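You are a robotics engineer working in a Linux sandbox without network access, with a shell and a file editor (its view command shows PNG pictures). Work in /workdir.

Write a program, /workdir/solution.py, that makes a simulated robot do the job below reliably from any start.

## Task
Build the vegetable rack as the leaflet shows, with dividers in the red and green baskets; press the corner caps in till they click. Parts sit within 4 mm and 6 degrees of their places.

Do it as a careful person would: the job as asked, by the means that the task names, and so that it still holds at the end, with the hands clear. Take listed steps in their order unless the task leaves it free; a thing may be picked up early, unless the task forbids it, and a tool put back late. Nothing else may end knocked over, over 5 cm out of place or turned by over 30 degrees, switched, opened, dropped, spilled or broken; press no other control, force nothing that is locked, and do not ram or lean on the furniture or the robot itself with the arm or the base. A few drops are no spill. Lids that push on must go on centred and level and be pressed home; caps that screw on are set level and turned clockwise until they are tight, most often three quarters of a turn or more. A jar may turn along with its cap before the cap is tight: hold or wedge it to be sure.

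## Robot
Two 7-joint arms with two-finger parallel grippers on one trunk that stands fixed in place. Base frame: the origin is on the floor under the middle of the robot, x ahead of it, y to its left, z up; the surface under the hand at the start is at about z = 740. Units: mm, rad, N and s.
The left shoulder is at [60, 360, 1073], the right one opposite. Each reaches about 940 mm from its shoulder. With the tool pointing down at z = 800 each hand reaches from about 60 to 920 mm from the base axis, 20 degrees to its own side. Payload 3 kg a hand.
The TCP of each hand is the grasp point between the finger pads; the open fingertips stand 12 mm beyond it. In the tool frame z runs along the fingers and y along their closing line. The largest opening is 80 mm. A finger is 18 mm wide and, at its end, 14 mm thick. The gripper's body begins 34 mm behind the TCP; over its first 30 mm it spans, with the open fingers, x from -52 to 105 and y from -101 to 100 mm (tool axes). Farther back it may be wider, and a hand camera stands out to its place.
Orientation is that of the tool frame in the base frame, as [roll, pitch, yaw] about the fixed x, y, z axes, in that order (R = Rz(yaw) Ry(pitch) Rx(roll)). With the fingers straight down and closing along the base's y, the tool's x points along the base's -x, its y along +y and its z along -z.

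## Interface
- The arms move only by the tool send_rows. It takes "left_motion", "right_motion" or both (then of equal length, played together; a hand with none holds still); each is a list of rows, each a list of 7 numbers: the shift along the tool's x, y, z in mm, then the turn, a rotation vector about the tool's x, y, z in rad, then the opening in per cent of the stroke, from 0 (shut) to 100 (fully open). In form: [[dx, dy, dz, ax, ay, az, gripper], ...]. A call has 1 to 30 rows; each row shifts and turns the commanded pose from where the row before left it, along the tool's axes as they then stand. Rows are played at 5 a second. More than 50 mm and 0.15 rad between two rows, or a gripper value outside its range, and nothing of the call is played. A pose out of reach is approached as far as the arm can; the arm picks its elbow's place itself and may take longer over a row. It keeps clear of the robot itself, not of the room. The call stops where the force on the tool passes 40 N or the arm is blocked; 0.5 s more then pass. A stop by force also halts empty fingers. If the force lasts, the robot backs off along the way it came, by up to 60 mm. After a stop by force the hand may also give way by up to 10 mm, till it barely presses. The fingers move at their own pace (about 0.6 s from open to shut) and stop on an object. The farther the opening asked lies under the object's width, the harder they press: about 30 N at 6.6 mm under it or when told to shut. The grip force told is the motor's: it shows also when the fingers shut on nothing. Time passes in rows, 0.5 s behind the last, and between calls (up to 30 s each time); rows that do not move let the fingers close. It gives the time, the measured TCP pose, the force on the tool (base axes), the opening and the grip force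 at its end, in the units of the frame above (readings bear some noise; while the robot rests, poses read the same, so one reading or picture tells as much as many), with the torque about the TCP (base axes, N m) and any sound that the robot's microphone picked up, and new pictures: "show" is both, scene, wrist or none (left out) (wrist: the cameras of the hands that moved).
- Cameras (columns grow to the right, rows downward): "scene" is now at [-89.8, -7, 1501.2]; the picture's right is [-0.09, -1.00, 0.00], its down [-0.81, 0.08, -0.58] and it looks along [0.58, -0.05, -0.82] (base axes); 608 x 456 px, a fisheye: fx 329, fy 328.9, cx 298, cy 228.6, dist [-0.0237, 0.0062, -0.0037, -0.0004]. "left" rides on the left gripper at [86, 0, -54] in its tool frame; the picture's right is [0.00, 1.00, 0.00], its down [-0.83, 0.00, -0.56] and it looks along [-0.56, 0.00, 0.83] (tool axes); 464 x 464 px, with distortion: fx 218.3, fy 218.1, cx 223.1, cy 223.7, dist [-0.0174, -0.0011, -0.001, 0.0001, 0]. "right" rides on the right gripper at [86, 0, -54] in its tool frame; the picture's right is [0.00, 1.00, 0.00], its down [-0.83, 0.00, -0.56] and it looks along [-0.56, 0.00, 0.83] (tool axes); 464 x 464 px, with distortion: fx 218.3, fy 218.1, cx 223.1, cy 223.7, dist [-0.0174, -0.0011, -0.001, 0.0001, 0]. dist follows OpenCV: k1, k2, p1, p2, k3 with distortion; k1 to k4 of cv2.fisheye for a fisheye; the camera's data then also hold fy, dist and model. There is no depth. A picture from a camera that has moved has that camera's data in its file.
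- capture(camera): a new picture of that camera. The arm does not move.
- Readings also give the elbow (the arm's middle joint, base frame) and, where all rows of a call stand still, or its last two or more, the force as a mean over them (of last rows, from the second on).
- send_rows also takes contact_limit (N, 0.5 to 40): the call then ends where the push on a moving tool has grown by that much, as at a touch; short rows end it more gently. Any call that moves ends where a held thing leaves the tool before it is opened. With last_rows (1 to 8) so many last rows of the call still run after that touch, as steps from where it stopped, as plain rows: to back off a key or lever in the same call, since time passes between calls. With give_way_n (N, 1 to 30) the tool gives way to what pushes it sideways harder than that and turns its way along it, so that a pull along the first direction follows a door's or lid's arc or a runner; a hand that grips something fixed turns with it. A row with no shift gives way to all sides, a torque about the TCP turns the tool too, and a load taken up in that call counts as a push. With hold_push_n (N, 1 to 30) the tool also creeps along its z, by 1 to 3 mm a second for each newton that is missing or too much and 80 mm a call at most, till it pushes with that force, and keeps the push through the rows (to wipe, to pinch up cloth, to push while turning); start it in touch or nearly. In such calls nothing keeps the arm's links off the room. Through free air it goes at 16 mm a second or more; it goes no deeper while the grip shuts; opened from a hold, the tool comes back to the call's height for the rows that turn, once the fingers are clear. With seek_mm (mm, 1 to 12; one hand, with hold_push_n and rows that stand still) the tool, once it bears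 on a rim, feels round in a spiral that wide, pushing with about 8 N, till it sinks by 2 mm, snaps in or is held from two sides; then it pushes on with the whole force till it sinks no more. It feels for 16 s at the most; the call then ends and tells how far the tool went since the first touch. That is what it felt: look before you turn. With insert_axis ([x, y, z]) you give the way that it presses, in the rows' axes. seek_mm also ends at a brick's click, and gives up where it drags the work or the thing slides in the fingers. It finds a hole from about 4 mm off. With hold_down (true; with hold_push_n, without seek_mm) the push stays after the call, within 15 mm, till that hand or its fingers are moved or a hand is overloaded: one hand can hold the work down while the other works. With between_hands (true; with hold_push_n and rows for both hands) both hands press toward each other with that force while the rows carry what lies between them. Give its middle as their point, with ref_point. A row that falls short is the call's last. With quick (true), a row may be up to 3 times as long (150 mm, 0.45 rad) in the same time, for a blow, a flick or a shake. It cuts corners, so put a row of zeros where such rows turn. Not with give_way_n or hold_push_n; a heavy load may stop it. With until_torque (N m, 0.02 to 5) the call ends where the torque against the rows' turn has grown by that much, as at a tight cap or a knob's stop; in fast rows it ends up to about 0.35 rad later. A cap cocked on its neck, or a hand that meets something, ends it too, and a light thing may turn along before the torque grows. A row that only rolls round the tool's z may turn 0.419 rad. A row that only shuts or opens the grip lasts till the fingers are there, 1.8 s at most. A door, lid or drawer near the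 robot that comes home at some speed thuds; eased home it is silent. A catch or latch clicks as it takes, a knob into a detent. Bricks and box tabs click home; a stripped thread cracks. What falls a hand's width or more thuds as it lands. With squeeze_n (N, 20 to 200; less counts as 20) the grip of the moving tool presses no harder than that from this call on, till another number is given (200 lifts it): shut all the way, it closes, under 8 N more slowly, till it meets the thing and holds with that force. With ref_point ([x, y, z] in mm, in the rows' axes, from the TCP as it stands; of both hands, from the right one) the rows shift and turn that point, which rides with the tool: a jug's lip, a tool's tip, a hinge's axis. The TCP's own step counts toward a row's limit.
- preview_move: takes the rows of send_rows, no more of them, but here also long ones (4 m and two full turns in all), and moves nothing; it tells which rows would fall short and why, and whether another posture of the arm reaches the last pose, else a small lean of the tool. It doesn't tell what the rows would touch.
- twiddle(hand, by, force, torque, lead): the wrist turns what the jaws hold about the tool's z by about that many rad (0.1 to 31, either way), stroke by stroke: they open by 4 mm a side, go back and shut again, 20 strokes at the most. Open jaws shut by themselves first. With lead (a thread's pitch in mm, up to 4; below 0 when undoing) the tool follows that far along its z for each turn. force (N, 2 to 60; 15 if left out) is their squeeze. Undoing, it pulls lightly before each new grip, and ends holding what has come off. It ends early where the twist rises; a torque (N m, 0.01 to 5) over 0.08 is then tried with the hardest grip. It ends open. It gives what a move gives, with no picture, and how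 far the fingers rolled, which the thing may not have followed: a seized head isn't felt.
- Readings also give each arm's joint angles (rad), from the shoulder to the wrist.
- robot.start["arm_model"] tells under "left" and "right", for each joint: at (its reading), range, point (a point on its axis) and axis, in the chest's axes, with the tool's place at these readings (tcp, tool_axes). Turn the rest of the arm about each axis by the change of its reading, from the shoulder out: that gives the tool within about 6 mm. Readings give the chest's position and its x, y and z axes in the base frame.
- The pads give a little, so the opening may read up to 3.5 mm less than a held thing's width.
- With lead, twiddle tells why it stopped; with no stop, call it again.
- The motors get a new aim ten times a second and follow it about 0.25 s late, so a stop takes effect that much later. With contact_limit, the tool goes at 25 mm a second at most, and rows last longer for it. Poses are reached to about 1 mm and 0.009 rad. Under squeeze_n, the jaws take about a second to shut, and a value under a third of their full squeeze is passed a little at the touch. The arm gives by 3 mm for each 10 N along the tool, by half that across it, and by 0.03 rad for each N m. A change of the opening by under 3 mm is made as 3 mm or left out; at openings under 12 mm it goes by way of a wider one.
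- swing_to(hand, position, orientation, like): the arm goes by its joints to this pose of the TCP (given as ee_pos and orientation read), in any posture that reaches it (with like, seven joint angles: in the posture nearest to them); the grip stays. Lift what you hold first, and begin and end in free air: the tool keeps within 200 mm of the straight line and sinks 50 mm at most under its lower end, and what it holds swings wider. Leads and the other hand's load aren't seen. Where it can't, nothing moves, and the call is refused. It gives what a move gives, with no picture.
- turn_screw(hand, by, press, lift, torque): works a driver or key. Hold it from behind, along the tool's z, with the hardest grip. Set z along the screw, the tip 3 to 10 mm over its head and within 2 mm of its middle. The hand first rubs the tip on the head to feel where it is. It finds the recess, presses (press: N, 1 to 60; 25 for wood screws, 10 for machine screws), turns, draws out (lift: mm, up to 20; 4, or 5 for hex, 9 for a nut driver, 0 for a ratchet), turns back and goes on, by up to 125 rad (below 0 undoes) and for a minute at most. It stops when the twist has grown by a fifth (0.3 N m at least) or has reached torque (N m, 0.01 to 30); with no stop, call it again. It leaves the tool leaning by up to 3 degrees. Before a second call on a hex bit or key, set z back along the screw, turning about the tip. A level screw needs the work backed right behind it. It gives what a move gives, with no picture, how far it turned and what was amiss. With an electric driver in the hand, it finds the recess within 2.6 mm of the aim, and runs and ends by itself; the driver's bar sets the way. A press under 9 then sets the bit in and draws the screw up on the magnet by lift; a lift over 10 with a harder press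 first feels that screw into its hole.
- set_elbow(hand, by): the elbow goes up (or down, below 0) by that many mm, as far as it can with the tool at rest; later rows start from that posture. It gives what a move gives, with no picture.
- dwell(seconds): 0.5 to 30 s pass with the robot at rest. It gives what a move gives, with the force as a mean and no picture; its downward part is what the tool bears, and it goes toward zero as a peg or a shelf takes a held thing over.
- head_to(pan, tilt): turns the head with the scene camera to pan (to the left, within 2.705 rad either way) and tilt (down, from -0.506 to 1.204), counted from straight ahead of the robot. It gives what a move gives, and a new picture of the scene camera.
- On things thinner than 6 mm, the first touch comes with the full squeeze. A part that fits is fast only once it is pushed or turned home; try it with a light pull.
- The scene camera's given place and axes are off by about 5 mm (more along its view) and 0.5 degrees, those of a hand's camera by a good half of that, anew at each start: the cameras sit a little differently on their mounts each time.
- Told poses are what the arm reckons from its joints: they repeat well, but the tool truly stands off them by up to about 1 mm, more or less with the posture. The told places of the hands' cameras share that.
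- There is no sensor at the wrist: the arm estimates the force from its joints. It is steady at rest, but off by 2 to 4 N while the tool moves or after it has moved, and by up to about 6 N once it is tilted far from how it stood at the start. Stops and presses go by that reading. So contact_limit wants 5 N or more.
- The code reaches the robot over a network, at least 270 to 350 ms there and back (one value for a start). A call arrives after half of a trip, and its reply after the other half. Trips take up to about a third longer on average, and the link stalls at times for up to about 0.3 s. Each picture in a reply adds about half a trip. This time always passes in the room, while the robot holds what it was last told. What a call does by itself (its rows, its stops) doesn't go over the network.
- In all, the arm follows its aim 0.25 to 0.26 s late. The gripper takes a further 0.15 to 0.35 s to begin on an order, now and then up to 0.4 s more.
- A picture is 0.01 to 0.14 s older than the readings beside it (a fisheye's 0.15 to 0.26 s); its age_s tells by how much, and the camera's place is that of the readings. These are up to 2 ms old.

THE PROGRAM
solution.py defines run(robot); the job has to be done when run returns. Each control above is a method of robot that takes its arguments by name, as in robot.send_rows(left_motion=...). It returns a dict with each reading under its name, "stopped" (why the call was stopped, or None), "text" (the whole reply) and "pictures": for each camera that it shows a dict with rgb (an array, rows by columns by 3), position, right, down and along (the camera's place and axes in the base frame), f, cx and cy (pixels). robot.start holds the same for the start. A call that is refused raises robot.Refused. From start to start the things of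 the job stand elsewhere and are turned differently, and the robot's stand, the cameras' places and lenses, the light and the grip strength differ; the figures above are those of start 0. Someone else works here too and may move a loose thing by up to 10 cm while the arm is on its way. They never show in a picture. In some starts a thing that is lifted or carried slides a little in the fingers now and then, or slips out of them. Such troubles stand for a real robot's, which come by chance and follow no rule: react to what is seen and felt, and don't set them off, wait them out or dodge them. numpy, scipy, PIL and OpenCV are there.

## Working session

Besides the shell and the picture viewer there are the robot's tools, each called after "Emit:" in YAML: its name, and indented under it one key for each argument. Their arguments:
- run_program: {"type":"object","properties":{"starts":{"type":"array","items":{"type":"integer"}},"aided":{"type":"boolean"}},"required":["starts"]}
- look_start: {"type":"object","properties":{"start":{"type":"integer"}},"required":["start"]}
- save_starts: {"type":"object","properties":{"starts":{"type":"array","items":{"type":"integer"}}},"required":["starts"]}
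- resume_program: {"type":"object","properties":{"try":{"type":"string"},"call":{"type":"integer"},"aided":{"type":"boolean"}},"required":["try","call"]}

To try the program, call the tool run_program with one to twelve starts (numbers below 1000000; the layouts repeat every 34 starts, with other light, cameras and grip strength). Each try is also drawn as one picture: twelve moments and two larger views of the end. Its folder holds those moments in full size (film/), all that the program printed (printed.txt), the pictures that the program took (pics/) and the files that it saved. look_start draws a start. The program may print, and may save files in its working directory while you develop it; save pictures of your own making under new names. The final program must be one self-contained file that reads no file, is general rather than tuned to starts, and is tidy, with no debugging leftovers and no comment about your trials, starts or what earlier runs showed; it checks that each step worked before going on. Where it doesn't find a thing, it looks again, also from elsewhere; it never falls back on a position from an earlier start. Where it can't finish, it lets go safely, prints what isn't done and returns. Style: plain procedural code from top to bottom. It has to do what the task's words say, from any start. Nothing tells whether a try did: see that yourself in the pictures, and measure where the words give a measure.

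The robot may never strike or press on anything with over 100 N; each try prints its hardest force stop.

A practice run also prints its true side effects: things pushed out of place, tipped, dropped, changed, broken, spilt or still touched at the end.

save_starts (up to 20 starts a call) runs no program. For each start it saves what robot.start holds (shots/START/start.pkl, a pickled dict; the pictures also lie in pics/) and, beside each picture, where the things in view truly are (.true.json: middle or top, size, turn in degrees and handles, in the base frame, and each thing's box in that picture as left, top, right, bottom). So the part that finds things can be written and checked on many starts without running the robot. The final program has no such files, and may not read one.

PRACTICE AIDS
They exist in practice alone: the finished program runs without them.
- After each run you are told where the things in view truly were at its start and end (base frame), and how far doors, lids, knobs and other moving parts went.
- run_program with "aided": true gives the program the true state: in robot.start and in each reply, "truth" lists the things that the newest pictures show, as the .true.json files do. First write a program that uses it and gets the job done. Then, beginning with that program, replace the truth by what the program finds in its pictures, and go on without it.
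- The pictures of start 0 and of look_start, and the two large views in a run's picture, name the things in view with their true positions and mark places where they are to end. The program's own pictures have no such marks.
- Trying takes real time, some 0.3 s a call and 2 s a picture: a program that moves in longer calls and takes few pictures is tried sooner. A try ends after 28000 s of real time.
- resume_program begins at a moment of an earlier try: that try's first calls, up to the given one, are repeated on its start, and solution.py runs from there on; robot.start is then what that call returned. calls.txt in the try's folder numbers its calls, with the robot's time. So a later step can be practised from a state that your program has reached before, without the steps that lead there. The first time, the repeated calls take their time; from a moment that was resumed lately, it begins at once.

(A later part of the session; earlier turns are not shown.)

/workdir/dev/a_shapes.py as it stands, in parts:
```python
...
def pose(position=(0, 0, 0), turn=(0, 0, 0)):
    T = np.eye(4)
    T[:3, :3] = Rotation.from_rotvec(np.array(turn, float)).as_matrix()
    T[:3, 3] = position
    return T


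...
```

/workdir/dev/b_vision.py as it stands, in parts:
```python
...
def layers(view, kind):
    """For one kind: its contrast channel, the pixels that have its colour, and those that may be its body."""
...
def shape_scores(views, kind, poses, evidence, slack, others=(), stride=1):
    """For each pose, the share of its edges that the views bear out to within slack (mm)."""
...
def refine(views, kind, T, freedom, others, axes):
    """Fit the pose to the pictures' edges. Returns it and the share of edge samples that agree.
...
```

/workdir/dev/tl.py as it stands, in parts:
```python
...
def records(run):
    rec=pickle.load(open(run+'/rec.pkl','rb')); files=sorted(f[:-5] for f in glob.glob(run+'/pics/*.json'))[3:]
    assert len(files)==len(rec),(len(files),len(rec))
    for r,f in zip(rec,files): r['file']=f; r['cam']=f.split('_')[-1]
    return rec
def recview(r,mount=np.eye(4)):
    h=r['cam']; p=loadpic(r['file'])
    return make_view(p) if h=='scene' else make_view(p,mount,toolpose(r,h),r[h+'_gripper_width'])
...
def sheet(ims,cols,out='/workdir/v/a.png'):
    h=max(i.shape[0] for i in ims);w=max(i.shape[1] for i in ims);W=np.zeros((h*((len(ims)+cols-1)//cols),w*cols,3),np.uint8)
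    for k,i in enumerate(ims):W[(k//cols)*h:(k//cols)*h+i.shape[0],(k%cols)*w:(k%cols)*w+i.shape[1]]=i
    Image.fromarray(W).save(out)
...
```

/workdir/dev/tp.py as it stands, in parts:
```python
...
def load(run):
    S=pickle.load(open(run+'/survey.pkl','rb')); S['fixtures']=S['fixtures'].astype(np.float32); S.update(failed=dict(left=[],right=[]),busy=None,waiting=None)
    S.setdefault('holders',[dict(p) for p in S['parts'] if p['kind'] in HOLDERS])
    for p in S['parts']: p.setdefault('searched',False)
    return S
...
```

Emit:
run_program:
  starts: [77,81,87,89]
  aided: true

```text
start 77: the program ran to its end; ended at 460 s after 203 calls; force stops 0; side effects: none; picture: runs/016_start77/film.png
truly, at the start (base frame, mm): yellow rack basket middle [518.0, 315.0, 777.0], turned -105.0 degrees; green rack basket middle [568.0, -280.0, 777.0], turned 28.0 degrees; rack post middle [385.0, 120.0, 800.0], turned -90.0 degrees; rack post middle [385.0, 185.0, 800.0], turned -90.0 degrees; rack post middle [315.0, 120.0, 800.0], turned -90.0 degrees; rack post middle [315.0, 185.0, 800.0], turned -90.0 degrees; rack post middle [385.0, -180.0, 800.0], turned -90.0 degrees; rack post middle [385.0, -245.0, 800.0], turned -90.0 degrees; rack post middle [315.0, -180.0, 800.0], turned -90.0 degrees; rack post middle [315.0, -245.0, 800.0], turned -90.0 degrees; basket divider middle [350.0, 45.0, 780.0], turned -90.0 degrees; basket divider middle [350.0, -5.0, 780.0], turned -90.0 degrees; basket divider middle [350.0, -55.0, 780.0], turned -90.0 degrees; basket divider middle [350.0, -105.0, 780.0], turned -90.0 degrees; corner cap middle [261.0, 152.0, 753.0], turned 129.0 degrees; corner cap middle [292.0, 288.0, 765.0], turned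 37.0 degrees
truly, at the end (base frame, mm): yellow rack basket middle [518.0, 315.0, 777.0], turned -105.0 degrees; green rack basket middle [568.0, -280.0, 777.0], turned 28.0 degrees; rack post middle [462.0, 73.0, 840.0], turned -90.0 degrees; rack post middle [578.0, 73.0, 840.0], turned -90.0 degrees; rack post middle [315.0, 120.0, 800.0], turned -90.0 degrees; rack post middle [315.0, 185.0, 800.0], turned -90.0 degrees; rack post middle [462.0, -133.0, 840.0], turned -90.0 degrees; rack post middle [578.0, -133.0, 840.0], turned -90.0 degrees; rack post middle [315.0, -180.0, 800.0], turned -90.0 degrees; rack post middle [315.0, -245.0, 800.0], turned -90.0 degrees; basket divider middle [350.0, 45.0, 780.0], turned -90.0 degrees; basket divider middle [520.0, 6.0, 792.0], turned -90.0 degrees; basket divider middle [521.0, -65.0, 792.0], turned -90.0 degrees; basket divider middle [350.0, -105.0, 780.0], turned -90.0 degrees; corner cap middle [261.0, 152.0, 753.0], turned 129.0 degrees; corner cap middle [292.0, 288.0, 765.0], turned 37.0 degrees
Trying again, as the divider slipped out.
Stopped, as no grip gets a yellow basket to its place. Not done: yellow basket on the red basket, posts on the yellow basket, green basket on the yellow basket, dividers on the green basket, caps on the green basket.

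start 81: the program ran to its end; ended at 963 s after 406 calls; force stops 0; side effects: none; picture: runs/016_start81/film.png
truly, at the start (base frame, mm): yellow rack basket middle [620.0, 345.0, 777.0], turned -90.0 degrees; green rack basket middle [698.0, -223.0, 777.0], turned 72.0 degrees; rack post middle [485.0, 220.0, 800.0], turned -90.0 degrees; rack post middle [485.0, 285.0, 800.0], turned -90.0 degrees; rack post middle [415.0, 220.0, 800.0], turned -90.0 degrees; rack post middle [415.0, 285.0, 800.0], turned -90.0 degrees; rack post middle [485.0, -80.0, 800.0], turned -90.0 degrees; rack post middle [485.0, -145.0, 800.0], turned -90.0 degrees; rack post middle [415.0, -80.0, 800.0], turned -90.0 degrees; rack post middle [415.0, -145.0, 800.0], turned -90.0 degrees; basket divider middle [450.0, 145.0, 780.0], turned -90.0 degrees; basket divider middle [450.0, 95.0, 780.0], turned -90.0 degrees; basket divider middle [450.0, 45.0, 780.0], turned -90.0 degrees; basket divider middle [450.0, -5.0, 780.0], turned -90.0 degrees; corner cap middle [355.0, 376.0, 753.0], turned 130.0 degrees; corner cap middle [449.0, 425.0, 765.0], turned -140.0 degrees
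truly, at the end (base frame, mm): yellow rack basket middle [622.0, 70.0, 895.0], turned -90.0 degrees; green rack basket middle [623.0, 71.0, 1005.0], turned 89.0 degrees; rack post middle [681.0, 173.0, 950.0], turned -90.0 degrees; rack post middle [565.0, 174.0, 950.0], turned -91.0 degrees; rack post middle [565.0, 174.0, 840.0], turned -105.0 degrees; rack post middle [563.0, -32.0, 950.0], turned -75.0 degrees; rack post middle [563.0, -32.0, 840.0], turned -90.0 degrees; basket divider middle [623.0, 107.0, 1012.0], turned -91.0 degrees; basket divider middle [621.0, 35.0, 792.0], turned -90.0 degrees; basket divider middle [623.0, 107.0, 792.0], turned -91.0 degrees; basket divider middle [623.0, 35.0, 1012.0], turned -90.0 degrees; corner cap middle [566.0, 174.0, 1032.0], turned 144.0 degrees; corner cap middle [682.0, 173.0, 1032.0], turned -171.0 degrees; corner cap middle [680.0, -33.0, 1032.0], turned 53.0 degrees
Trying again, as the divider slipped out.
Trying again, as the cap slipped out.
Trying again, as the cap slipped out.
Trying again, as the cap wasn't gripped.
Stopped, as no grip gets a cap to its place. Not done: caps on the green basket.

start 87: the program ran to its end; ended at 900 s after 404 calls; force stops 0; side effects: none; picture: runs/016_start87/film.png
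truly, at the start (base frame, mm): yellow rack basket middle [570.0, 245.0, 777.0], turned -90.0 degrees; green rack basket middle [562.0, -284.0, 777.0], turned 83.0 degrees; rack post middle [435.0, 120.0, 800.0], turned -90.0 degrees; rack post middle [435.0, 185.0, 800.0], turned -90.0 degrees; rack post middle [365.0, 120.0, 800.0], turned -90.0 degrees; rack post middle [365.0, 185.0, 800.0], turned -90.0 degrees; rack post middle [435.0, -180.0, 800.0], turned -90.0 degrees; rack post middle [435.0, -245.0, 800.0], turned -90.0 degrees; rack post middle [365.0, -180.0, 800.0], turned -90.0 degrees; rack post middle [365.0, -245.0, 800.0], turned -90.0 degrees; basket divider middle [400.0, 45.0, 780.0], turned -90.0 degrees; basket divider middle [400.0, -5.0, 780.0], turned -90.0 degrees; basket divider middle [400.0, -55.0, 780.0], turned -90.0 degrees; basket divider middle [400.0, -105.0, 780.0], turned -90.0 degrees; corner cap middle [353.0, 282.0, 765.0], turned 141.0 degrees; corner cap middle [465.0, 322.0, 765.0], turned 122.0 degrees
truly, at the end (base frame, mm): yellow rack basket middle [571.0, -30.0, 895.0], turned -90.0 degrees; green rack basket middle [571.0, -30.0, 1005.0], turned 90.0 degrees; rack post middle [629.0, -133.0, 950.0], turned -105.0 degrees; rack post middle [513.0, -133.0, 950.0], turned -91.0 degrees; rack post middle [513.0, 73.0, 950.0], turned -90.0 degrees; rack post middle [513.0, -133.0, 840.0], turned -90.0 degrees; rack post middle [513.0, 73.0, 840.0], turned -59.0 degrees; basket divider middle [570.0, 6.0, 1012.0], turned -90.0 degrees; basket divider middle [572.0, 7.0, 792.0], turned -90.0 degrees; basket divider middle [572.0, -65.0, 792.0], turned -90.0 degrees; basket divider middle [572.0, -66.0, 1012.0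], turned -89.0 degrees; corner cap middle [513.0, 73.0, 1032.0], turned 51.0 degrees; corner cap middle [629.0, 73.0, 1032.0], turned 107.0 degrees; corner cap middle [514.0, -133.0, 1032.0], turned -167.0 degrees; corner cap middle [630.0, -133.0, 1032.0], turned -168.0 degrees; chai holder middle [430.0, 790.0, 749.0], turned -90.0 degrees
Trying again, as the cap slipped out.
Trying again, as the cap slipped out.
The rack is built; 4 clicks were heard.

start 89: the program ran to its end; ended at 779 s after 348 calls; force stops 0; side effects: none; picture: runs/016_start89/film.png
truly, at the start (base frame, mm): yellow rack basket middle [638.0, 276.0, 777.0], turned 81.0 degrees; green rack basket middle [642.0, -444.0, 777.0], turned 4.0 degrees; rack post middle [485.0, 70.0, 800.0], turned -90.0 degrees; rack post middle [485.0, 135.0, 800.0], turned -90.0 degrees; rack post middle [415.0, 70.0, 800.0], turned -90.0 degrees; rack post middle [415.0, 135.0, 800.0], turned -90.0 degrees; rack post middle [485.0, -230.0, 800.0], turned -90.0 degrees; rack post middle [485.0, -295.0, 800.0], turned -90.0 degrees; rack post middle [415.0, -230.0, 800.0], turned -90.0 degrees; rack post middle [415.0, -295.0, 800.0], turned -90.0 degrees; basket divider middle [450.0, -5.0, 780.0], turned -90.0 degrees; basket divider middle [450.0, -55.0, 780.0], turned -90.0 degrees; basket divider middle [450.0, -105.0, 780.0], turned -90.0 degrees; basket divider middle [450.0, -155.0, 780.0], turned -90.0 degrees; corner cap middle [453.0, 251.0, 765.0], turned 14.0 degrees; corner cap middle [357.0, 194.0, 753.0], turned 116.0 degrees
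truly, at the end (base frame, mm): yellow rack basket middle [620.0, -79.0, 895.0], turned 90.0 degrees; green rack basket middle [621.0, -79.0, 1005.0], turned 90.0 degrees; rack post middle [563.0, -182.0, 950.0], turned -134.0 degrees; rack post middle [679.0, 24.0, 950.0], turned -90.0 degrees; rack post middle [563.0, 24.0, 950.0], turned -90.0 degrees; rack post middle [679.0, 24.0, 840.0], turned -75.0 degrees; rack post middle [562.0, -182.0, 840.0], turned -90.0 degrees; rack post middle [563.0, 24.0, 840.0], turned -61.0 degrees; basket divider middle [622.0, -43.0, 1012.0], turned -90.0 degrees; basket divider middle [620.0, -42.0, 792.0], turned -90.0 degrees; basket divider middle [621.0, -115.0, 792.0], turned -90.0 degrees; basket divider middle [622.0, -114.0, 1012.0], turned -90.0 degrees; corner cap middle [679.0, 24.0, 1032.0], turned 14.0 degrees; corner cap middle [563.0, 24.0, 1032.0], turned 42.0 degrees; corner cap middle [563.0, -182.0, 1032.0], turned 28.0 degrees; corner cap middle [679.0, -182.0, 1032.0], turned 172.0 degrees
Trying again, as the divider slipped out.
The rack is built; 4 clicks were heard.
```

```bash
cd /workdir/dev; python sm.py 016 | cut -c1-260 | sed 's/np.float64//g; s/array//g' | grep -v "FIND\|DOWN post (0, 0) False"; tail -12 ../runs/016_start77/log.txt | cut -c1-300;  tail -22 ../runs/016_start81/log.txt | grep -v "^[0-9]" | cut -c1-300
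```

```text
016_start77 cpu 106.289706044 real 324.5553596019745 {'CAL': 0.86, 'PRE': 0.65, 'HELD': 0.72, 'RACK': 0.87, 'HOME': 0.76}
   72: NOTE search yellow [517.41 315.93 801.35] [((0.6), ([518.25, 315.72, 801.87]), (1.0)), ((0.55), ([518.26, 315.75, 801.88]), (1.0)), (np.floa
   79: NOTE search yellow [517.74 316.16 800.66] [((0.59), ([518.14, 315.74, 801.83]), (1.0)), ((0.55), ([518.19, 315.81, 801.78]), (1.0)), (np.flo
   86: NOTE search yellow [330.95 260. ] [((0.39), ([473.69, 288.76, 826.12]), (-0.76)), ((0.28), ([469.68, 290.15, 857.71]), (0.73))] | err [ 0.19
   97: NOTE search yellow [330.95 -30. ] [] | err [ 0.19 0.66 -0.13] tilt 0/0
   108: NOTE search yellow [ 330.95 -320. ] [] | err [ 0.19 0.66 -0.13] tilt 0/0
   116: NOTE search yellow [560.95 260. ] [((0.62), ([517.89, 316.67, 746.12]), (-1.0)), ((0.61), ([517.94, 315.66, 801.74]), (1.0)), ((0.
   126: NOTE own drop divider 0 0.45 [350.6 -55. 872.5]
   131: HITCH the divider slipped out
   143: NOTE rack 0.77 [ 0.05 -0.03 0.13] 
   153: NOTE search divider [521.54 -67.4 865. ] [((0.92), ([349.85, -54.33, 779.93]), (1.0)), ((0.84), ([349.18, -54.68, 777.33]), (1.0)), (np.floa
016_start81 cpu 213.400053793 real 662.2508018016815 {'CAL': 0.83, 'PRE': 0.64, 'HELD': 0.66, 'RACK': 0.81, 'HOME': 0.74}
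   74: NOTE own drop divider 0 0.79 [562.5 97.6 873.6]
   79: HITCH the divider slipped out
   88: NOTE rack 0.83 [-0.72 -0.84 0.09] 
   95: NOTE search divider [620.5 108.31 866.3 ] [((0.86), ([616.07, 88.85, 789.35]), (0.06)), ((0.86), ([616.22, 88.82, 789.32]), (-0.06)), (np.fl
   367: NOTE own drop cap 0 0.19 [448.2 425. 835.6]
   372: HITCH the cap slipped out
   381: NOTE rack 0.82 [ 0.16 0.63 -0.38] | err [-0.19 -0.31 -0.38] tilt 0/0
   388: NOTE search cap [ 680.06 174.24 1070.1 ] [((0.51), ([569.22, 159.4 , 996.52]), (-0.0)), ((0.48), ([696.53, 129.81, 996.81]), (0.0)), (np.flo
   395: NOTE search cap [431.8 360.68] [((0.85), ([449.15, 425.23, 763.74]), (1.0)), ((0.8), ([449.23, 424.9 , 763.54]), (1.0)), ((0.8), a
   424: NOTE own drop cap 2 0.74 [ 599.1 -178.5 1009.1]
   425: 326 r 1 t 747.2 [599.0, -178.6, 1008.9] [3.141, ] heard: thud
   429: HITCH the cap slipped out
   439: NOTE rack 0.85 [ 0.68 0.4 -0.29] | err [-0.28 -0.53 -0.29] tilt 0/0
   450: NOTE search cap [ 679.88 -33.6 1069.6 ] [((0.85), ([ 598.11, -181.13, 777.37]), (-0.95)), ((0.85), ([ 597.41, -181.22, 775.53]), (-0.94)), (
016_start87 cpu 176.067681298 real 612.8754162788391 {'CAL': 0.83, 'PRE': 0.7, 'HELD': 0.79, 'RACK': 0.8, 'HOME': 0.74}
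   310: NOTE own drop divider 3 0.04 [399.4 45.7 815.6]
   315: HELD divider 0.96 [-1.75 0.38 29.46] [ 0. -0.01 0. ] | err [-0.25 0.5 -0.96] tilt 0/0
   357: NOTE own drop cap 1 0.35 [352.5 282.4 864.6]
   358: 266 l 1 t 602.5 [352.5, 282.2, 864.7] [3.14, ] heard: thud
   362: HITCH the cap slipped out
   375: NOTE rack 0.78 [-0.44 0.68 -0.92] | err [-0.68 0.55 -0.92] tilt 0/0
   383: NOTE search cap [ 511.82 72.04 1070.69] [((0.56), ([527.89, -61.85, 797.32]), (-0.85)), ((0.48), ([526.45, -62.73, 794.1 ]), (-0.62)), (np.f
   390: NOTE search cap [380.29 260.6 ] [((0.79), ([351.9 , 282.02, 763.9 ]), (1.0)), ((0.78), ([352.69, 281.68, 774.27]), (-0.99)), ((0.7
   417: NOTE own drop cap 3 0.18 [ 309.2 -215.4 821.7]
   422: HITCH the cap slipped out
   436: NOTE rack 0.76 [-1.45 -0.58 -1.17] | err [-1.18 -0.3 -1.17] tilt 0/0
   446: NOTE search cap [ 513.22 -132.25 1069.6 ] [((0.56), ([536.07, 2.81, 782.41]), (0.92)), ((0.53), ([531.44, 2.62, 775.01]), (0.47)), (np.float
   455: NOTE search cap [379.82 259.76] [((0.48), ([530.39, 316.18, 901.06]), (0.81)), ((0.46), ([533.87, 321.87, 901.48]), (0.88)), ((0.4
016_start89 cpu 157.340170527 real 544.2692120075226 {'CAL': 0.77, 'PRE': 0.8, 'HELD': 0.66, 'RACK': 0.87, 'HOME': 0.7}
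   309: NOTE own drop divider 2 0.97 [ 620.6 -113.5 1093.5]
   314: HITCH the divider slipped out
   326: NOTE rack 0.79 [ 0.11 -0.58 -0.19] | err [ 0.78 0.5 -0.19] tilt 0/0
   336: NOTE search divider [ 620.61 -114.51 1085.9 ] [((0.95), ([ 620.75, -114.28, 1011.93]), (1.0)), ((0.83), ([ 621.26, -114.18, 1011.03]), (1.0)
197 l 2  t 445.8 [463.3, 74.9, 889.3] [-3.142, 0.018, 2.098] F [1.8, 0.7, -0.2] w 21.3 q [ 1.1   0.16 -0.47  2.43  0.15  0.56 -0.54]
198 l 10 8 t 448.6 [462.5, 73.9, 859.1] [-3.142, 0.016, 2.098] F [-0.3, 1.4, 0.1] w 21.3 q [ 1.07  0.24 -0.43  2.43  0.23  0.49 -0.59] stopped in row 10 (left hand): the force on the tool changed by as much as was asked; the commanded pose now lies on the row's line, as far along as the tool go
DOWN post (0, 0) True 0.0
199 l 1  t 450.0 [462.5, 73.8, 859.1] [-3.142, 0.016, 2.098] F [-0.4, 1.2, 0.1] w 44.1 q [ 1.07  0.24 -0.43  2.43  0.23  0.49 -0.59]
200 l 2  t 451.3 [462.3, 74.1, 908.9] [-3.142, 0.016, 2.098] F [-0.4, 0.4, -1.2] w 44.1 q [ 1.09  0.11 -0.47  2.43  0.1   0.61 -0.5 ]
201 capture left taken
HOME post 0.76 [-0.37 -0.02  0.13] [-0.  0.  0.] | err [0.58 0.82 0.13] tilt 0/0
PLAN yellow left inf [517.89 316.67 746.12] [521.25 -28.99 919.99] [ 1.13 -2.63  1.03 -1.01 -0.25 -0.16] [-58.   66.2 -24. ]
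PLAN yellow left inf [517.89 316.67 746.12] [521.25 -28.99 919.99] [ 1.13 -2.63  1.03 -1.01 -0.25 -0.16] [-58.   66.2 -24. ]
202 l 22  t 459.0 [327.6, 667.6, 1152.4] [3.14, 0.005, -2.637] F [0.3, 0.2, -0.6] w 44.1 q [ 0.11 -0.71 -0.76  2.32 -0.48  1.4   0.08]
203 swing_to 
cpu 106.289706044 real 324.5553596019745
HELD cap 0.87 [-0.01 -0.33  0.16] [-0.    0.02  0.  ] | err [ 0.54 -0.63 -0.57] tilt 1/0
RACK green 0.82 [-0.65 -0.72 -0.45] 0.001 | err [ 0.64 -0.2  -0.45] tilt 0/0
DOWN cap (0, 0) True -0.2
PUSH -0.5 3
HOME cap 0.86 [ 0.65 -0.36 -0.29] [ 0.  0. -0.] | err [ 0.19  0.07 -0.79] tilt 0/0
PLAN cap left inf [ 603.44 -122.07  762.83] [ 563.83  -31.74 1030.  ] [-3.23  0.04  0.42  0.65  0.91 -1.19] [-1.99  0.   11.83]
PLAN cap left inf [ 603.44 -122.07  762.83] [485.79 -79.69 767.5 ] [-3.23  0.04  0.42  0.8   1.08 -1.04] [-1.99  0.   11.83]
PLAN cap left inf [ 603.44 -122.07  762.83] [ 420.    70.8 1020. ] [-3.22  0.17  2.05 -1.27  1.5   0.47] [  0.   0. -14.]
PLAN cap left inf [ 603.44 -122.07  762.83] [ 563.83  -31.74 1030.  ] [-3.23  0.04  0.42  0.65  0.91 -1.19] [-1.99  0.   11.83]
PLAN cap left inf [ 603.44 -122.07  762.83] [485.79 -79.69 767.5 ] [-3.23  0.04  0.42  0.8   1.08 -1.04] [-1.99  0.   11.83]
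PLAN cap left inf [ 603.44 -122.07  762.83] [ 420.    70.8 1020. ] [-3.22  0.17  2.05 -1.27  1.5   0.47] [  0.   0. -14.]
cpu 213.400053793 real 662.2508018016815
```

```bash
cd /workdir/dev; grep "FIND\|CAL" ../runs/016_start77/log.txt | cut -c1-100; cat > t29.py <<'E'
from tp import *
run='/workdir/runs/016_start77'; R=records(run); cell=load(run); T=pose([518,315,802],np.radians(-105)*Z)
ims=[]
for r in (R[5],R[6],R[14]):
    v=recview(r,cell['mounts'][r['cam']]); ch,m,b=layers(v,'yellow')
    ims+= [v['rgb'].clip(0,255).astype(np.uint8),np.dstack([m*255]*3).astype(np.uint8),np.dstack([np.clip((ch-np.median(ch))*50+100,0,255)]*3).astype(np.uint8)]
    print(r['n'],refine([v],'yellow',T,np.array([1,1,1,.01,.01,.01]),(),np.eye(3))[1],shape_scores([v],'yellow',T[None],colour_step,2.0))
sheet(ims,3)
E
python t29.py
```

```text
CAL left 0.86 [520.25 -31.61 805.99]
CAL left 0.94 [521.1  -29.64 805.73]
CAL left 0.96 [519.9  -29.99 805.9 ]
CAL right 0.89 [524.41 -30.79 802.35]
CAL right 0.92 [524.58 -29.51 803.56]
CAL right 0.89 [520.79 -26.46 803.57]
FIND yellow 0.58 [517.41 315.93 801.35] 1.0 True
FIND yellow 0.54 [517.74 316.16 800.66] 1.0 True
FIND green 0.79 [ 569.37 -280.29  801.66] 1.0 True
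FIND green 0.74 [ 569.61 -280.32  801.53] 1.0 True
FIND divider 0.94 [351.05 -54.6  779.82] 1.0 True
FIND divider 0.94 [350.94  45.35 779.89] 1.0 True
FIND divider 0.93 [350.96  -4.89 779.81] 1.0 True
FIND divider 0.92 [ 351.15 -104.81  779.8 ] 1.0 True
FIND divider 0.5 [356.07 -30.06 780.05] 1.0 True
FIND post 0.85 [ 316.41 -179.89  800.01] 1.0 True
FIND post 0.84 [ 386.29 -179.86  800.03] 1.0 True
FIND post 0.84 [ 316.61 -245.03  800.11] 1.0 True
FIND post 0.84 [385.01 185.82 799.96] 1.0 True
FIND post 0.83 [ 386.2  -244.63  800.12] 1.0 True
FIND post 0.82 [385.22 120.84 800.01] 1.0 True
FIND post 0.82 [315.25 185.61 800.04] 1.0 True
FIND post 0.81 [315.96 120.33 800.  ] 1.0 True
FIND post 0.33 [514.73 345.2  763.04] 0.0 False
FIND cap 0.81 [291.65 288.1  763.91] 1.0 True
FIND cap 0.79 [ 283.27 -331.15  764.14] 1.0 True
FIND cap 0.77 [ 257.23 -234.89  752.1 ] 1.0 True
FIND cap 0.77 [261.58 151.93 752.01] 1.0 True
FIND cap 0.35 [ 222.59 -213.04  752.46] -0.0 True
14 0.8246372947433972 [0.3]
16 0.8707818480237289 [0.17]
40 0.8759409443796268 [0.32]
```

View /workdir/v/a.png

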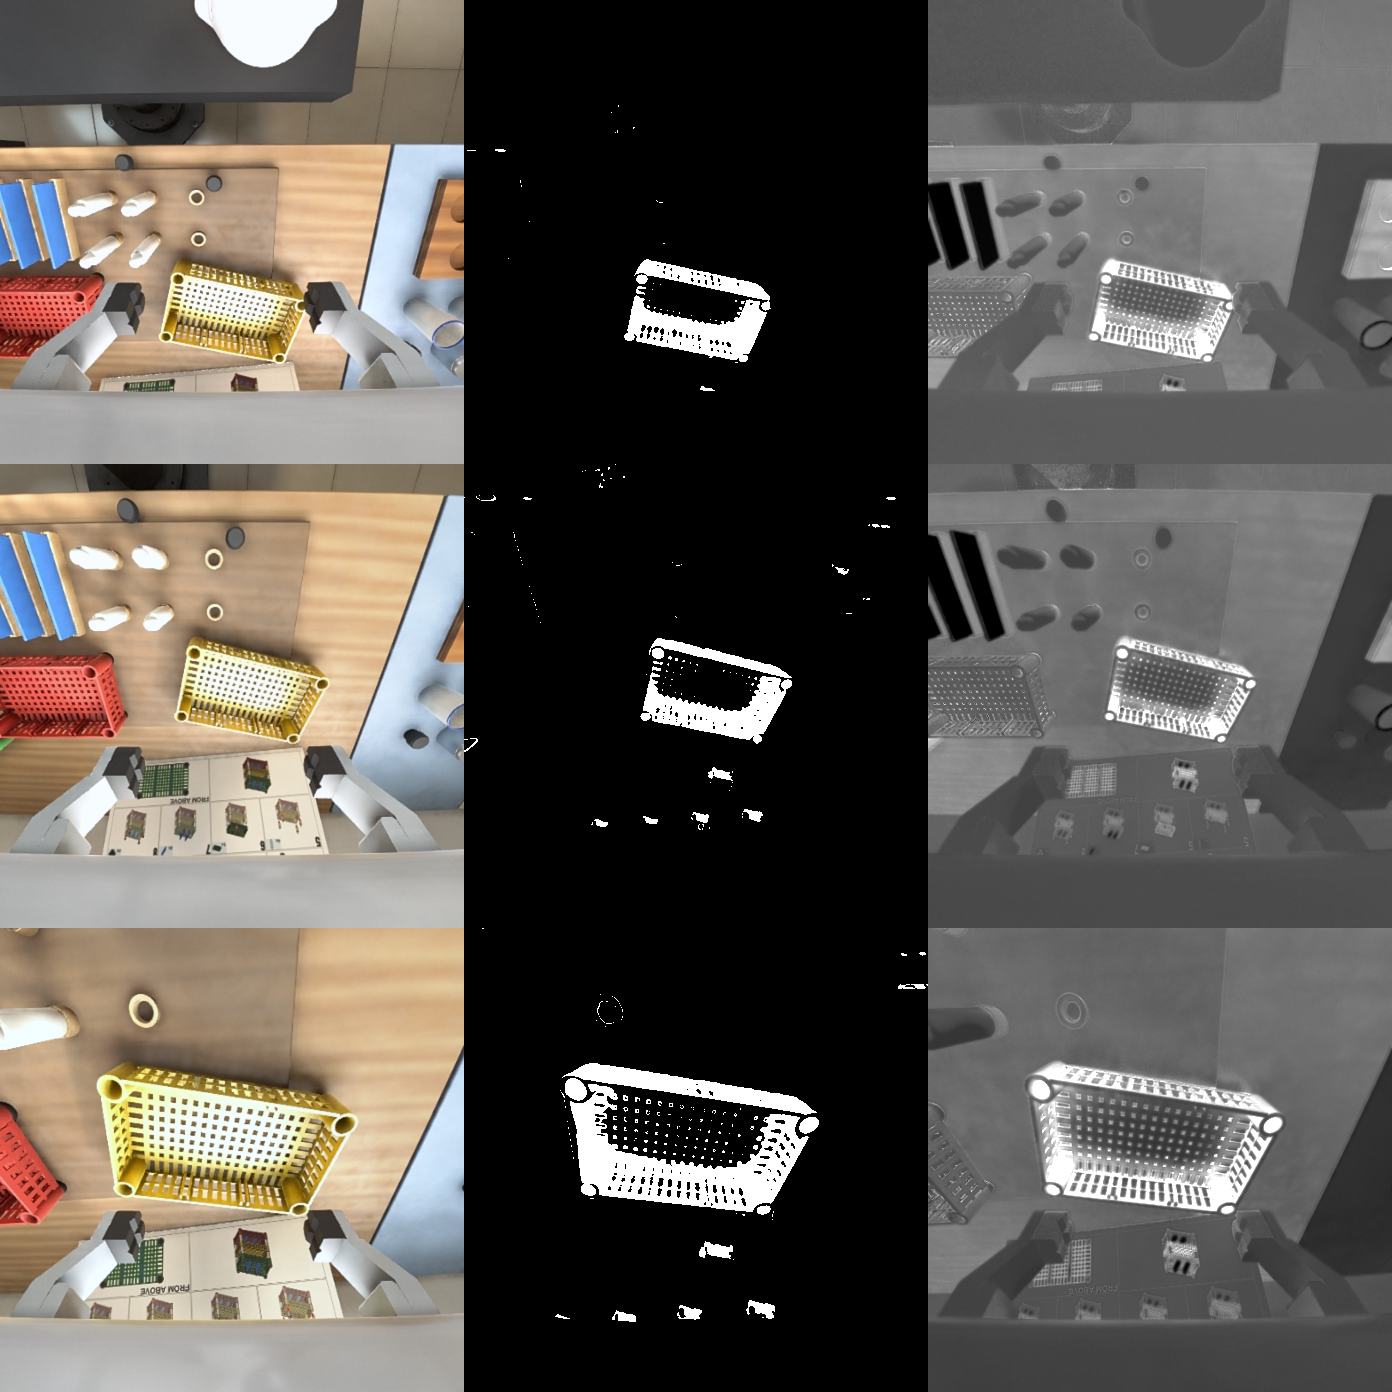

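```bash
cd /workdir/dev; sed -n '450,500p' ../runs/016_start81/log.txt | grep -v "capture" | sed 's/np.float64//g; s/array//g; s/ q \[.*\]//' | cut -c1-330 | head -40; cat > t30.py <<'E'
from tp import *
run='/workdir/runs/016_start81'; R=records(run); cell=load(run)
rs=[r for r in R if r['n']>=335]
print([(r['n'],r['cam']) for r in rs])
for r in rs: print(r['n'],[(t['centre'],t['tilt']) for t in r['truth'] if 'cap' in t['name'] and t['centre'][2]<900])
sheet([recview(r)['rgb'].clip(0,255).astype(np.uint8) for r in rs[2:11]],3)
E
python t30.py
```

```text
NOTE search cap [ 679.88  -33.6  1069.6 ] [((0.85), ([ 598.11, -181.13,  777.37]), (-0.95)), ((0.85), ([ 597.41, -181.22,  775.53]), (-0.94)), ((0.84), ([ 597.39, -180.8 ,  776.83]), (-0.95))] | err [ -83.68 -353.7  -256.05] tilt 19/0
PLAN cap left inf [ 598.11 -181.13  777.37] [ 679.9   -32.99 1030.  ] [ 1.22 -1.18  0.84  2.13  1.27  0.8 ] [-1.99  0.   11.83]
PLAN cap left inf [ 598.11 -181.13  777.37] [485.79 -79.69 767.5 ] [ 1.22 -1.18  0.84  0.8   1.08 -1.04] [-1.99  0.   11.83]
PLAN cap right 22.7 [ 598.11 -181.13  777.37] [ 500.     70.47 1180.  ] [-0.39  0.23 -0.23 -0.81  1.14 -1.08] [  0.   0. -14.]
349 swing_to 
352 r 13  t 821.5 [596.3, -184.2, 825.6] [3.006, 0.302, -2.454] F [0.9, -1.4, -0.3] w 33.7
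PRE cap 0.64 [-2.05 -2.94 -0.2 ] | err [ -85.8  -356.62 -256.25] tilt 19/0
354 r 8 9 t 824.6 [594.9, -188.5, 789.7] [3.009, 0.3, -2.302] F [0.8, -1.1, 1.1] w 33.7
355 r 1  t 826.1 [595.3, -188.6, 791.6] [3.009, 0.3, -2.293] F [0.7, -2.2, 3.8] w 0.0
NOTE missed 1.3057646409470522 0.0
HITCH the cap wasn't gripped
356 r 1  t 827.5 [594.3, -188.7, 790.3] [3.002, 0.295, -2.295] F [0.9, -0.9, 0.5] w 34.0
357 r 2  t 828.8 [593.8, -188.7, 839.6] [3.005, 0.296, -2.297] F [2.0, -1.0, -1.4] w 34.0
358 r 21  t 833.9 [328.5, -668.4, 1151.4] [3.14, 0.004, 2.637] F [1.5, 0.7, 0.1] w 34.0
359 l 22  t 839.3 [617.3, 114.1, 1169.5] [-3.138, 0.0, 1.667] F [0.7, 1.3, -0.6] w 79.8
361 l 8  t 842.3 [582.0, 91.4, 1169.8] [3.14, 0.004, 2.668] F [1.2, -0.5, 0.6] w 79.8
363 l 8  t 845.5 [583.8, 47.9, 1169.6] [3.138, -0.002, -2.618] F [1.2, 0.5, 0.9] w 79.8
NOTE rack 0.83 [-0.25  0.08 -0.15] | err [-0.55 -0.43 -0.15] tilt 0/0
365 l 26  t 853.6 [332.0, 670.8, 1148.6] [-3.138, 0.0, -2.645] F [0.5, 0.6, -0.8] w 79.8
366 swing_to 
367 r 23  t 860.6 [560.8, -155.7, 1008.0] [-3.14, 0.003, 2.463] F [-0.5, -0.7, 0.9] w 79.9
369 swing_to 
370 r 11  t 865.4 [553.6, -197.7, 921.8] [3.14, 0.0, -2.825] F [0.4, 0.6, 1.0] w 79.9
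372 swing_to 
373 r 9  t 869.7 [585.3, -228.8, 922.7] [-3.142, -0.002, -1.824] F [0.3, 0.0, 0.1] w 79.9
NOTE search cap [ 596.62 -184.3   778.34] [((0.89), ([ 603.44, -122.07,  762.83]), (0.47)), ((0.84), ([ 603.61, -121.97,  762.36]), (0.47)), ((0.83), ([ 603.61, -122.02,  762.44]), (0.46))] | err [ -79.48 -294.11 -268.46] tilt 62/0
PLAN cap left inf [ 603.44 -122.07  762.83] [ 679.77  -32.84 1030.  ] [-3.23  0.04  0.42  2.13  1.27  0.8 ] [-1.99  0.   11.83]
PLAN cap left inf [ 603.44 -122.07  762.83] [485.79 -79.69 767.5 ] [-3.23  0.04  0.42  0.8   1.08 -1.04] [-1.99  0.   11.83]
PLAN cap left inf [ 603.44 -122.07  762.83] [ 420.     70.55 1020.  ] [-3.22  0.17  2.05 -1.26  1.5   0.47] [  0.   0. -14.]
PLAN cap right 3.0 [355.14 -23.76 751.78] [ 679.77  -32.84 1030.  ] [-0.46 -0.    0.   -0.29  0.    0.  ] [-0. -0. 14.]
375 swing_to 
378 r 15  t 889.0 [355.1, -22.9, 801.3] [-3.138, 0.004, -1.831] F [1.0, -0.5, 0.3] w 37.2
PRE cap 0.82 [-0.59  0.47  0.02] | err [  -0.45 -399.29    0.3 ] tilt 0/0
380 r 8 9 t 892.2 [355.0, -23.6, 765.6] [3.137, 0.002, -1.831] F [0.6, 0.3, 0.3] w 37.2
381 r 1  t 893.7 [355.1, -23.7, 765.7] [3.137, 0.002, -1.831] F [0.8, 0.4, 0.3] w 23.7
382 r 20  t 898.6 [678.9, -31.5, 1084.0] [3.141, 0.002, -2.365] F [0.7, 0.1, 0.7] w 23.7
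HELD cap 0.91 [-0.05 -0.97  0.01] [-0.    0.02 -0.  ] | err [  -2.35 -205.11   39.49] tilt 1/0
RACK green 0.92 [ 0.83  0.97 -0.07] -0.002 | err [ 0.29  0.5  -0.07] tilt 0/0
384 r 2  t 900.9 [679.9, -32.1, 1068.9] [-3.136, 0.023, -2.365] F [0.7, -1.0, 0.5] w 23.7
385 r 9 8 t 903.6 [678.5, -31.7, 1043.7] [-3.138, 0.017, -2.365] F [1.1, -0.9, 0.1] w 23.7 heard: snap stopped in row 9 (right hand): the force on the tool changed by as much as was asked; the commanded pose now lies on the row's line, as far along as the tool go
[(336, 'left'), (338, 'left'), (342, 'right'), (345, 'right'), (348, 'right'), (353, 'right'), (360, 'left'), (362, 'left'), (364, 'left'), (368, 'right'), (371, 'right'), (374, 'right'), (379, 'right'), (383, 'right'), (389, 'right'), (394, 'left'), (398, 'left'), (404, 'left')]
336 [([355.0, 376.0, 753.0], 0)]
338 [([355.0, 376.0, 753.0], 0)]
342 [([355.0, 376.0, 753.0], 0)]
345 [([355.0, 376.0, 753.0], 0)]
348 [([355.0, 376.0, 753.0], 0)]
353 [([355.0, 376.0, 753.0], 0)]
360 [([355.0, 376.0, 753.0], 0)]
362 [([355.0, 376.0, 753.0], 0)]
364 [([355.0, 376.0, 753.0], 0)]
368 [([355.0, 376.0, 753.0], 0)]
371 [([355.0, 376.0, 753.0], 0)]
374 [([355.0, 376.0, 753.0], 0)]
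379 [([355.0, 376.0, 753.0], 0)]
383 [([355.0, 376.0, 753.0], 0)]
389 [([355.0, 376.0, 753.0], 0)]
394 [([355.0, 376.0, 753.0], 0)]
398 []
404 []
```

View /workdir/v/a.png

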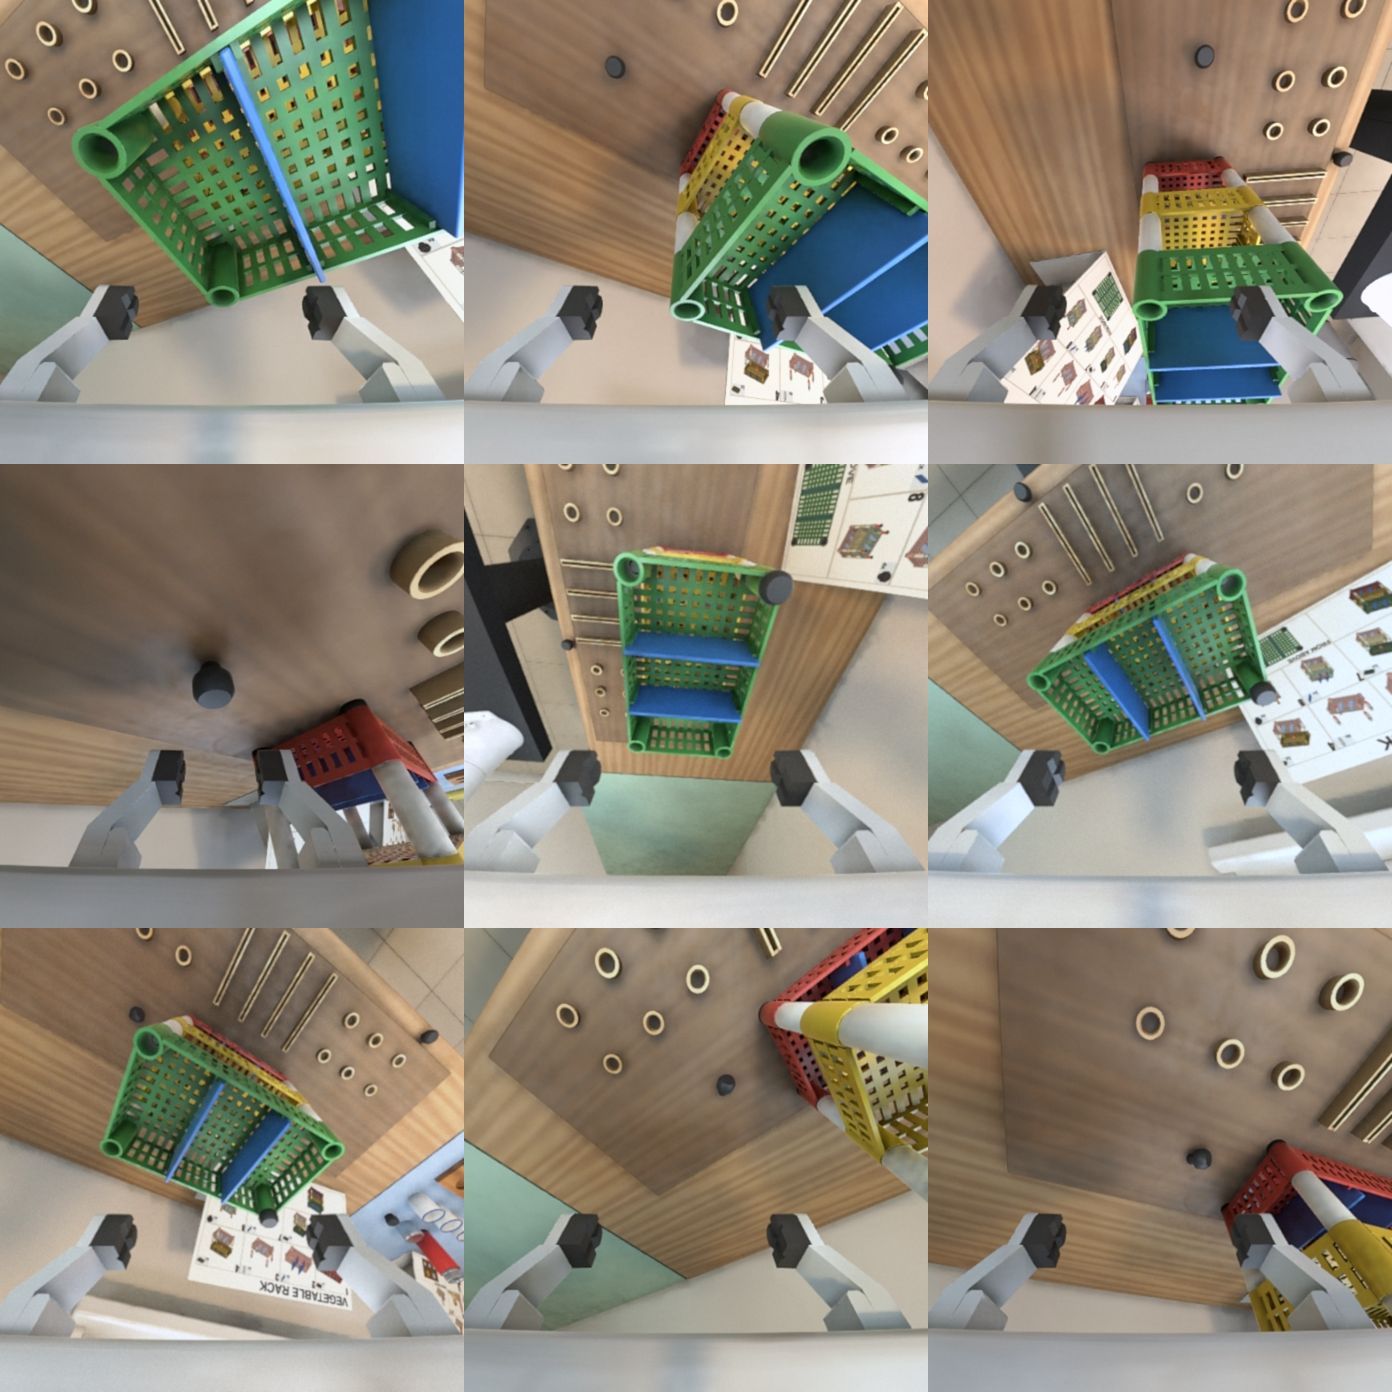

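```bash
cd /workdir/dev; grep -B1 -A0 "swing_to" ../runs/016_start81/log.txt | grep -v "^--" | sed 's/F \[.*w//' | cut -c1-200 | head -8; grep -c swing_to ../runs/01[56]*/log.txt; grep -n "swing" ../runs/016_start81/calls.txt | head -3 | cut -c1-400; grep -A1 "^3[57][0-9] l" ../runs/016_start81/log.txt | cut -c1-200 | tail -4;  grep "^39[0-3] l" ../runs/016_start81/log.txt | cut -c1-200; sed -n '95,125p' ../runs/016_start81/log.txt | grep -v "^[0-9]" | cut -c1-220
```

```text
1 l 13  t 3.6 [330.5, 669.7, 1150.0] [3.14, 0.0, -2.639]  79.9 q [-0.43 -0.5  -0.35  2.33 -0.17  1.28 -0.2 ]
2 swing_to 
3 r 21  t 10.6 [329.1, -670.1, 1149.4] [3.14, 0.002, 2.639]  79.9 q [-0.1  -0.59 -0.62  2.33 -0.34  1.33 -0.05]
4 swing_to 
18 l 11  t 51.8 [326.9, 669.4, 1148.3] [-3.129, 0.005, -2.635]  79.9 q [-0.1  -0.61 -0.63  2.33 -0.34  1.33 -0.04]
19 swing_to 
CAL right 0.89 [619.09  68.69 808.7 ]
22 swing_to 
../runs/015_start69/log.txt:16
../runs/015_start72/log.txt:17
../runs/015_start73/log.txt:16
../runs/015_start75/log.txt:23
../runs/016_start77/log.txt:27
../runs/016_start81/log.txt:27
../runs/016_start87/log.txt:39
../runs/016_start89/log.txt:31
2:2 5.5 s swing_to
4:4 12.9 s swing_to
19:19 53.2 s swing_to
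359 l 22  t 839.3 [617.3, 114.1, 1169.5] [-3.138, 0.0, 1.667] F [0.7, 1.3, -0.6] w 79.8 q [ 0.96  0.18 -0.59  1.62  0.1   1.38 -1.13]
360 capture left taken
393 l 15  t 926.5 [354.9, 377.3, 802.3] [-3.138, -0.153, 3.14] F [-0.3, 0.4, 1.0] w 36.5 q [ 0.71  0.06 -0.73  2.93  0.12  0.32 -0.13]
NOTE search divider [620.5  108.31 866.3 ] [(np.float64(0.86), array([616.07,  88.85, 789.35]), np.float64(0.06)), (np.float64(0.86), array([616.22,  88.82, 789.32]), np.float64(-0.06)), (np.float64(0.86), array([616.19,
PLAN divider left inf [616.07  88.85 789.35] [619.93  33.94 792.  ] [-2.82  1.31  1.05 -2.63 -0.22  0.39] [-25.   0.   7.]
PLAN divider left 26.3 [616.07  88.85 789.35] [ 500.     70.24 1020.  ] [ 0.25 -0.15  0.34  0.17 -1.55 -0.27] [ 36.  -10.5   0. ]
PRE divider 0.97 [-0.54 -0.   -0.04] | err [ 0.54 -0.16 -0.69] tilt 87/87
PLAN divider right 10.6 [ 500.23   70.06 1020.45] [619.93  33.94 792.  ] [-2.    0.2   0.09 -2.55  0.13  0.19] [-25.   0.   7.]
PRE divider 0.79 [ 0.51  1.98 -0.16] | err [0.74 1.05 0.29] tilt 0/1
HELD divider 0.92 [ 0.35 -0.22 -0.19] [-0.  0.  0.] | err [ 1.79  1.39 -1.04] tilt 0/0
RACK red 0.94 [1.32 1.2  0.03] -0.004 
DOWN divider (0, 0) True -0.3
```

```bash
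cd /workdir/dev; cat > t31.py <<'E'
from tp import *
import sys
for run in sorted(glob.glob('/workdir/runs/01[456]*')):
    R=records(run); cell=load(run); R=[r for r in R if r['cam']!='scene'][:12]
    V=[recview(r,cell['mounts'][r['cam']]) for r in R]; out=run[-8:]
    for p in cell['parts']:
        k=p['kind']
        if k not in ('yellow','green'): continue
        T=p['pose']
        if T[2,2]<0: T=pose([518,315,802],np.radians(-105)*Z)
        def both(T):
            for _ in range(2): T,a=refine(V,k,T,np.array([2,2,2,.02,.02,.02]),(),np.eye(3))
            return '%.2f/%.2f'%(a,shape_scores(V,k,T[None],colour_step,2.0)[0])
        out+=f' | {k[0]} '+both(T)+' flip '+both(T@pose(-50*Z,np.pi*X))+' x12 '+both(T@pose(12*X))+' y12 '+both(T@pose(12.5*Y))
    print(out)
E
python t31.py
```

```text
_start37 | y 0.76/0.74 flip 0.75/0.71 x12 0.63/0.56 y12 0.58/0.36 | g 0.81/0.57 flip 0.72/0.59 x12 0.66/0.28 y12 0.62/0.22
_start48 | y 0.85/0.68 flip 0.82/0.77 x12 0.67/0.39 y12 0.63/0.19 | g 0.84/0.68 flip 0.84/0.68 x12 0.63/0.34 y12 0.61/0.21
_start49 | y 0.77/0.60 flip 0.71/0.67 x12 0.65/0.42 y12 0.56/0.15 | g 0.79/0.67 flip 0.78/0.69 x12 0.64/0.41 y12 0.53/0.23
_start50 | y 0.81/0.64 flip 0.78/0.61 x12 0.67/0.43 y12 0.61/0.16 | g 0.80/0.59 flip 0.80/0.58 x12 0.63/0.29 y12 0.61/0.19
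_start51 | y 0.79/0.75 flip 0.77/0.76 x12 0.66/0.50 y12 0.59/0.22 | g 0.80/0.71 flip 0.80/0.73 x12 0.59/0.33 y12 0.59/0.27
_start52 | y 0.85/0.80 flip 0.83/0.81 x12 0.69/0.47 y12 0.65/0.27 | g 0.83/0.65 flip 0.84/0.65 x12 0.66/0.37 y12 0.59/0.20
_start54 | y 0.77/0.55 flip 0.78/0.58 x12 0.61/0.32 y12 0.58/0.25 | g 0.82/0.71 flip 0.80/0.74 x12 0.63/0.36 y12 0.56/0.21
_start64 | y 0.82/0.70 flip 0.74/0.70 x12 0.66/0.45 y12 0.62/0.20 | g 0.82/0.64 flip 0.78/0.62 x12 0.66/0.35 y12 0.66/0.28
_start69 | y 0.78/0.61 flip 0.73/0.66 x12 0.65/0.40 y12 0.61/0.15 | g 0.84/0.78 flip 0.84/0.77 x12 0.66/0.47 y12 0.61/0.25
_start72 | y 0.87/0.69 flip 0.79/0.73 x12 0.70/0.47 y12 0.66/0.20 | g 0.84/0.68 flip 0.82/0.67 x12 0.63/0.34 y12 0.65/0.22
_start73 | y 0.82/0.60 flip 0.79/0.60 x12 0.68/0.39 y12 0.60/0.18 | g 0.79/0.69 flip 0.82/0.72 x12 0.62/0.33 y12 0.57/0.20
_start75 | y 0.87/0.74 flip 0.83/0.73 x12 0.69/0.44 y12 0.66/0.26 | g 0.82/0.69 flip 0.80/0.70 x12 0.60/0.38 y12 0.61/0.23
_start77 | g 0.86/0.65 flip 0.80/0.62 x12 0.73/0.39 y12 0.61/0.20 | y 0.81/0.43 flip 0.77/0.51 x12 0.61/0.22 y12 0.61/0.17
_start81 | y 0.83/0.61 flip 0.78/0.58 x12 0.67/0.43 y12 0.60/0.17 | g 0.84/0.69 flip 0.82/0.72 x12 0.64/0.39 y12 0.59/0.22
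_start87 | y 0.84/0.44 flip 0.78/0.44 x12 0.68/0.31 y12 0.63/0.12 | g 0.81/0.58 flip 0.72/0.62 x12 0.64/0.34 y12 0.62/0.09
_start89 | y 0.82/0.75 flip 0.80/0.75 x12 0.65/0.53 y12 0.63/0.28 | g 0.84/0.78 flip 0.83/0.77 x12 0.63/0.46 y12 0.58/0.28
```

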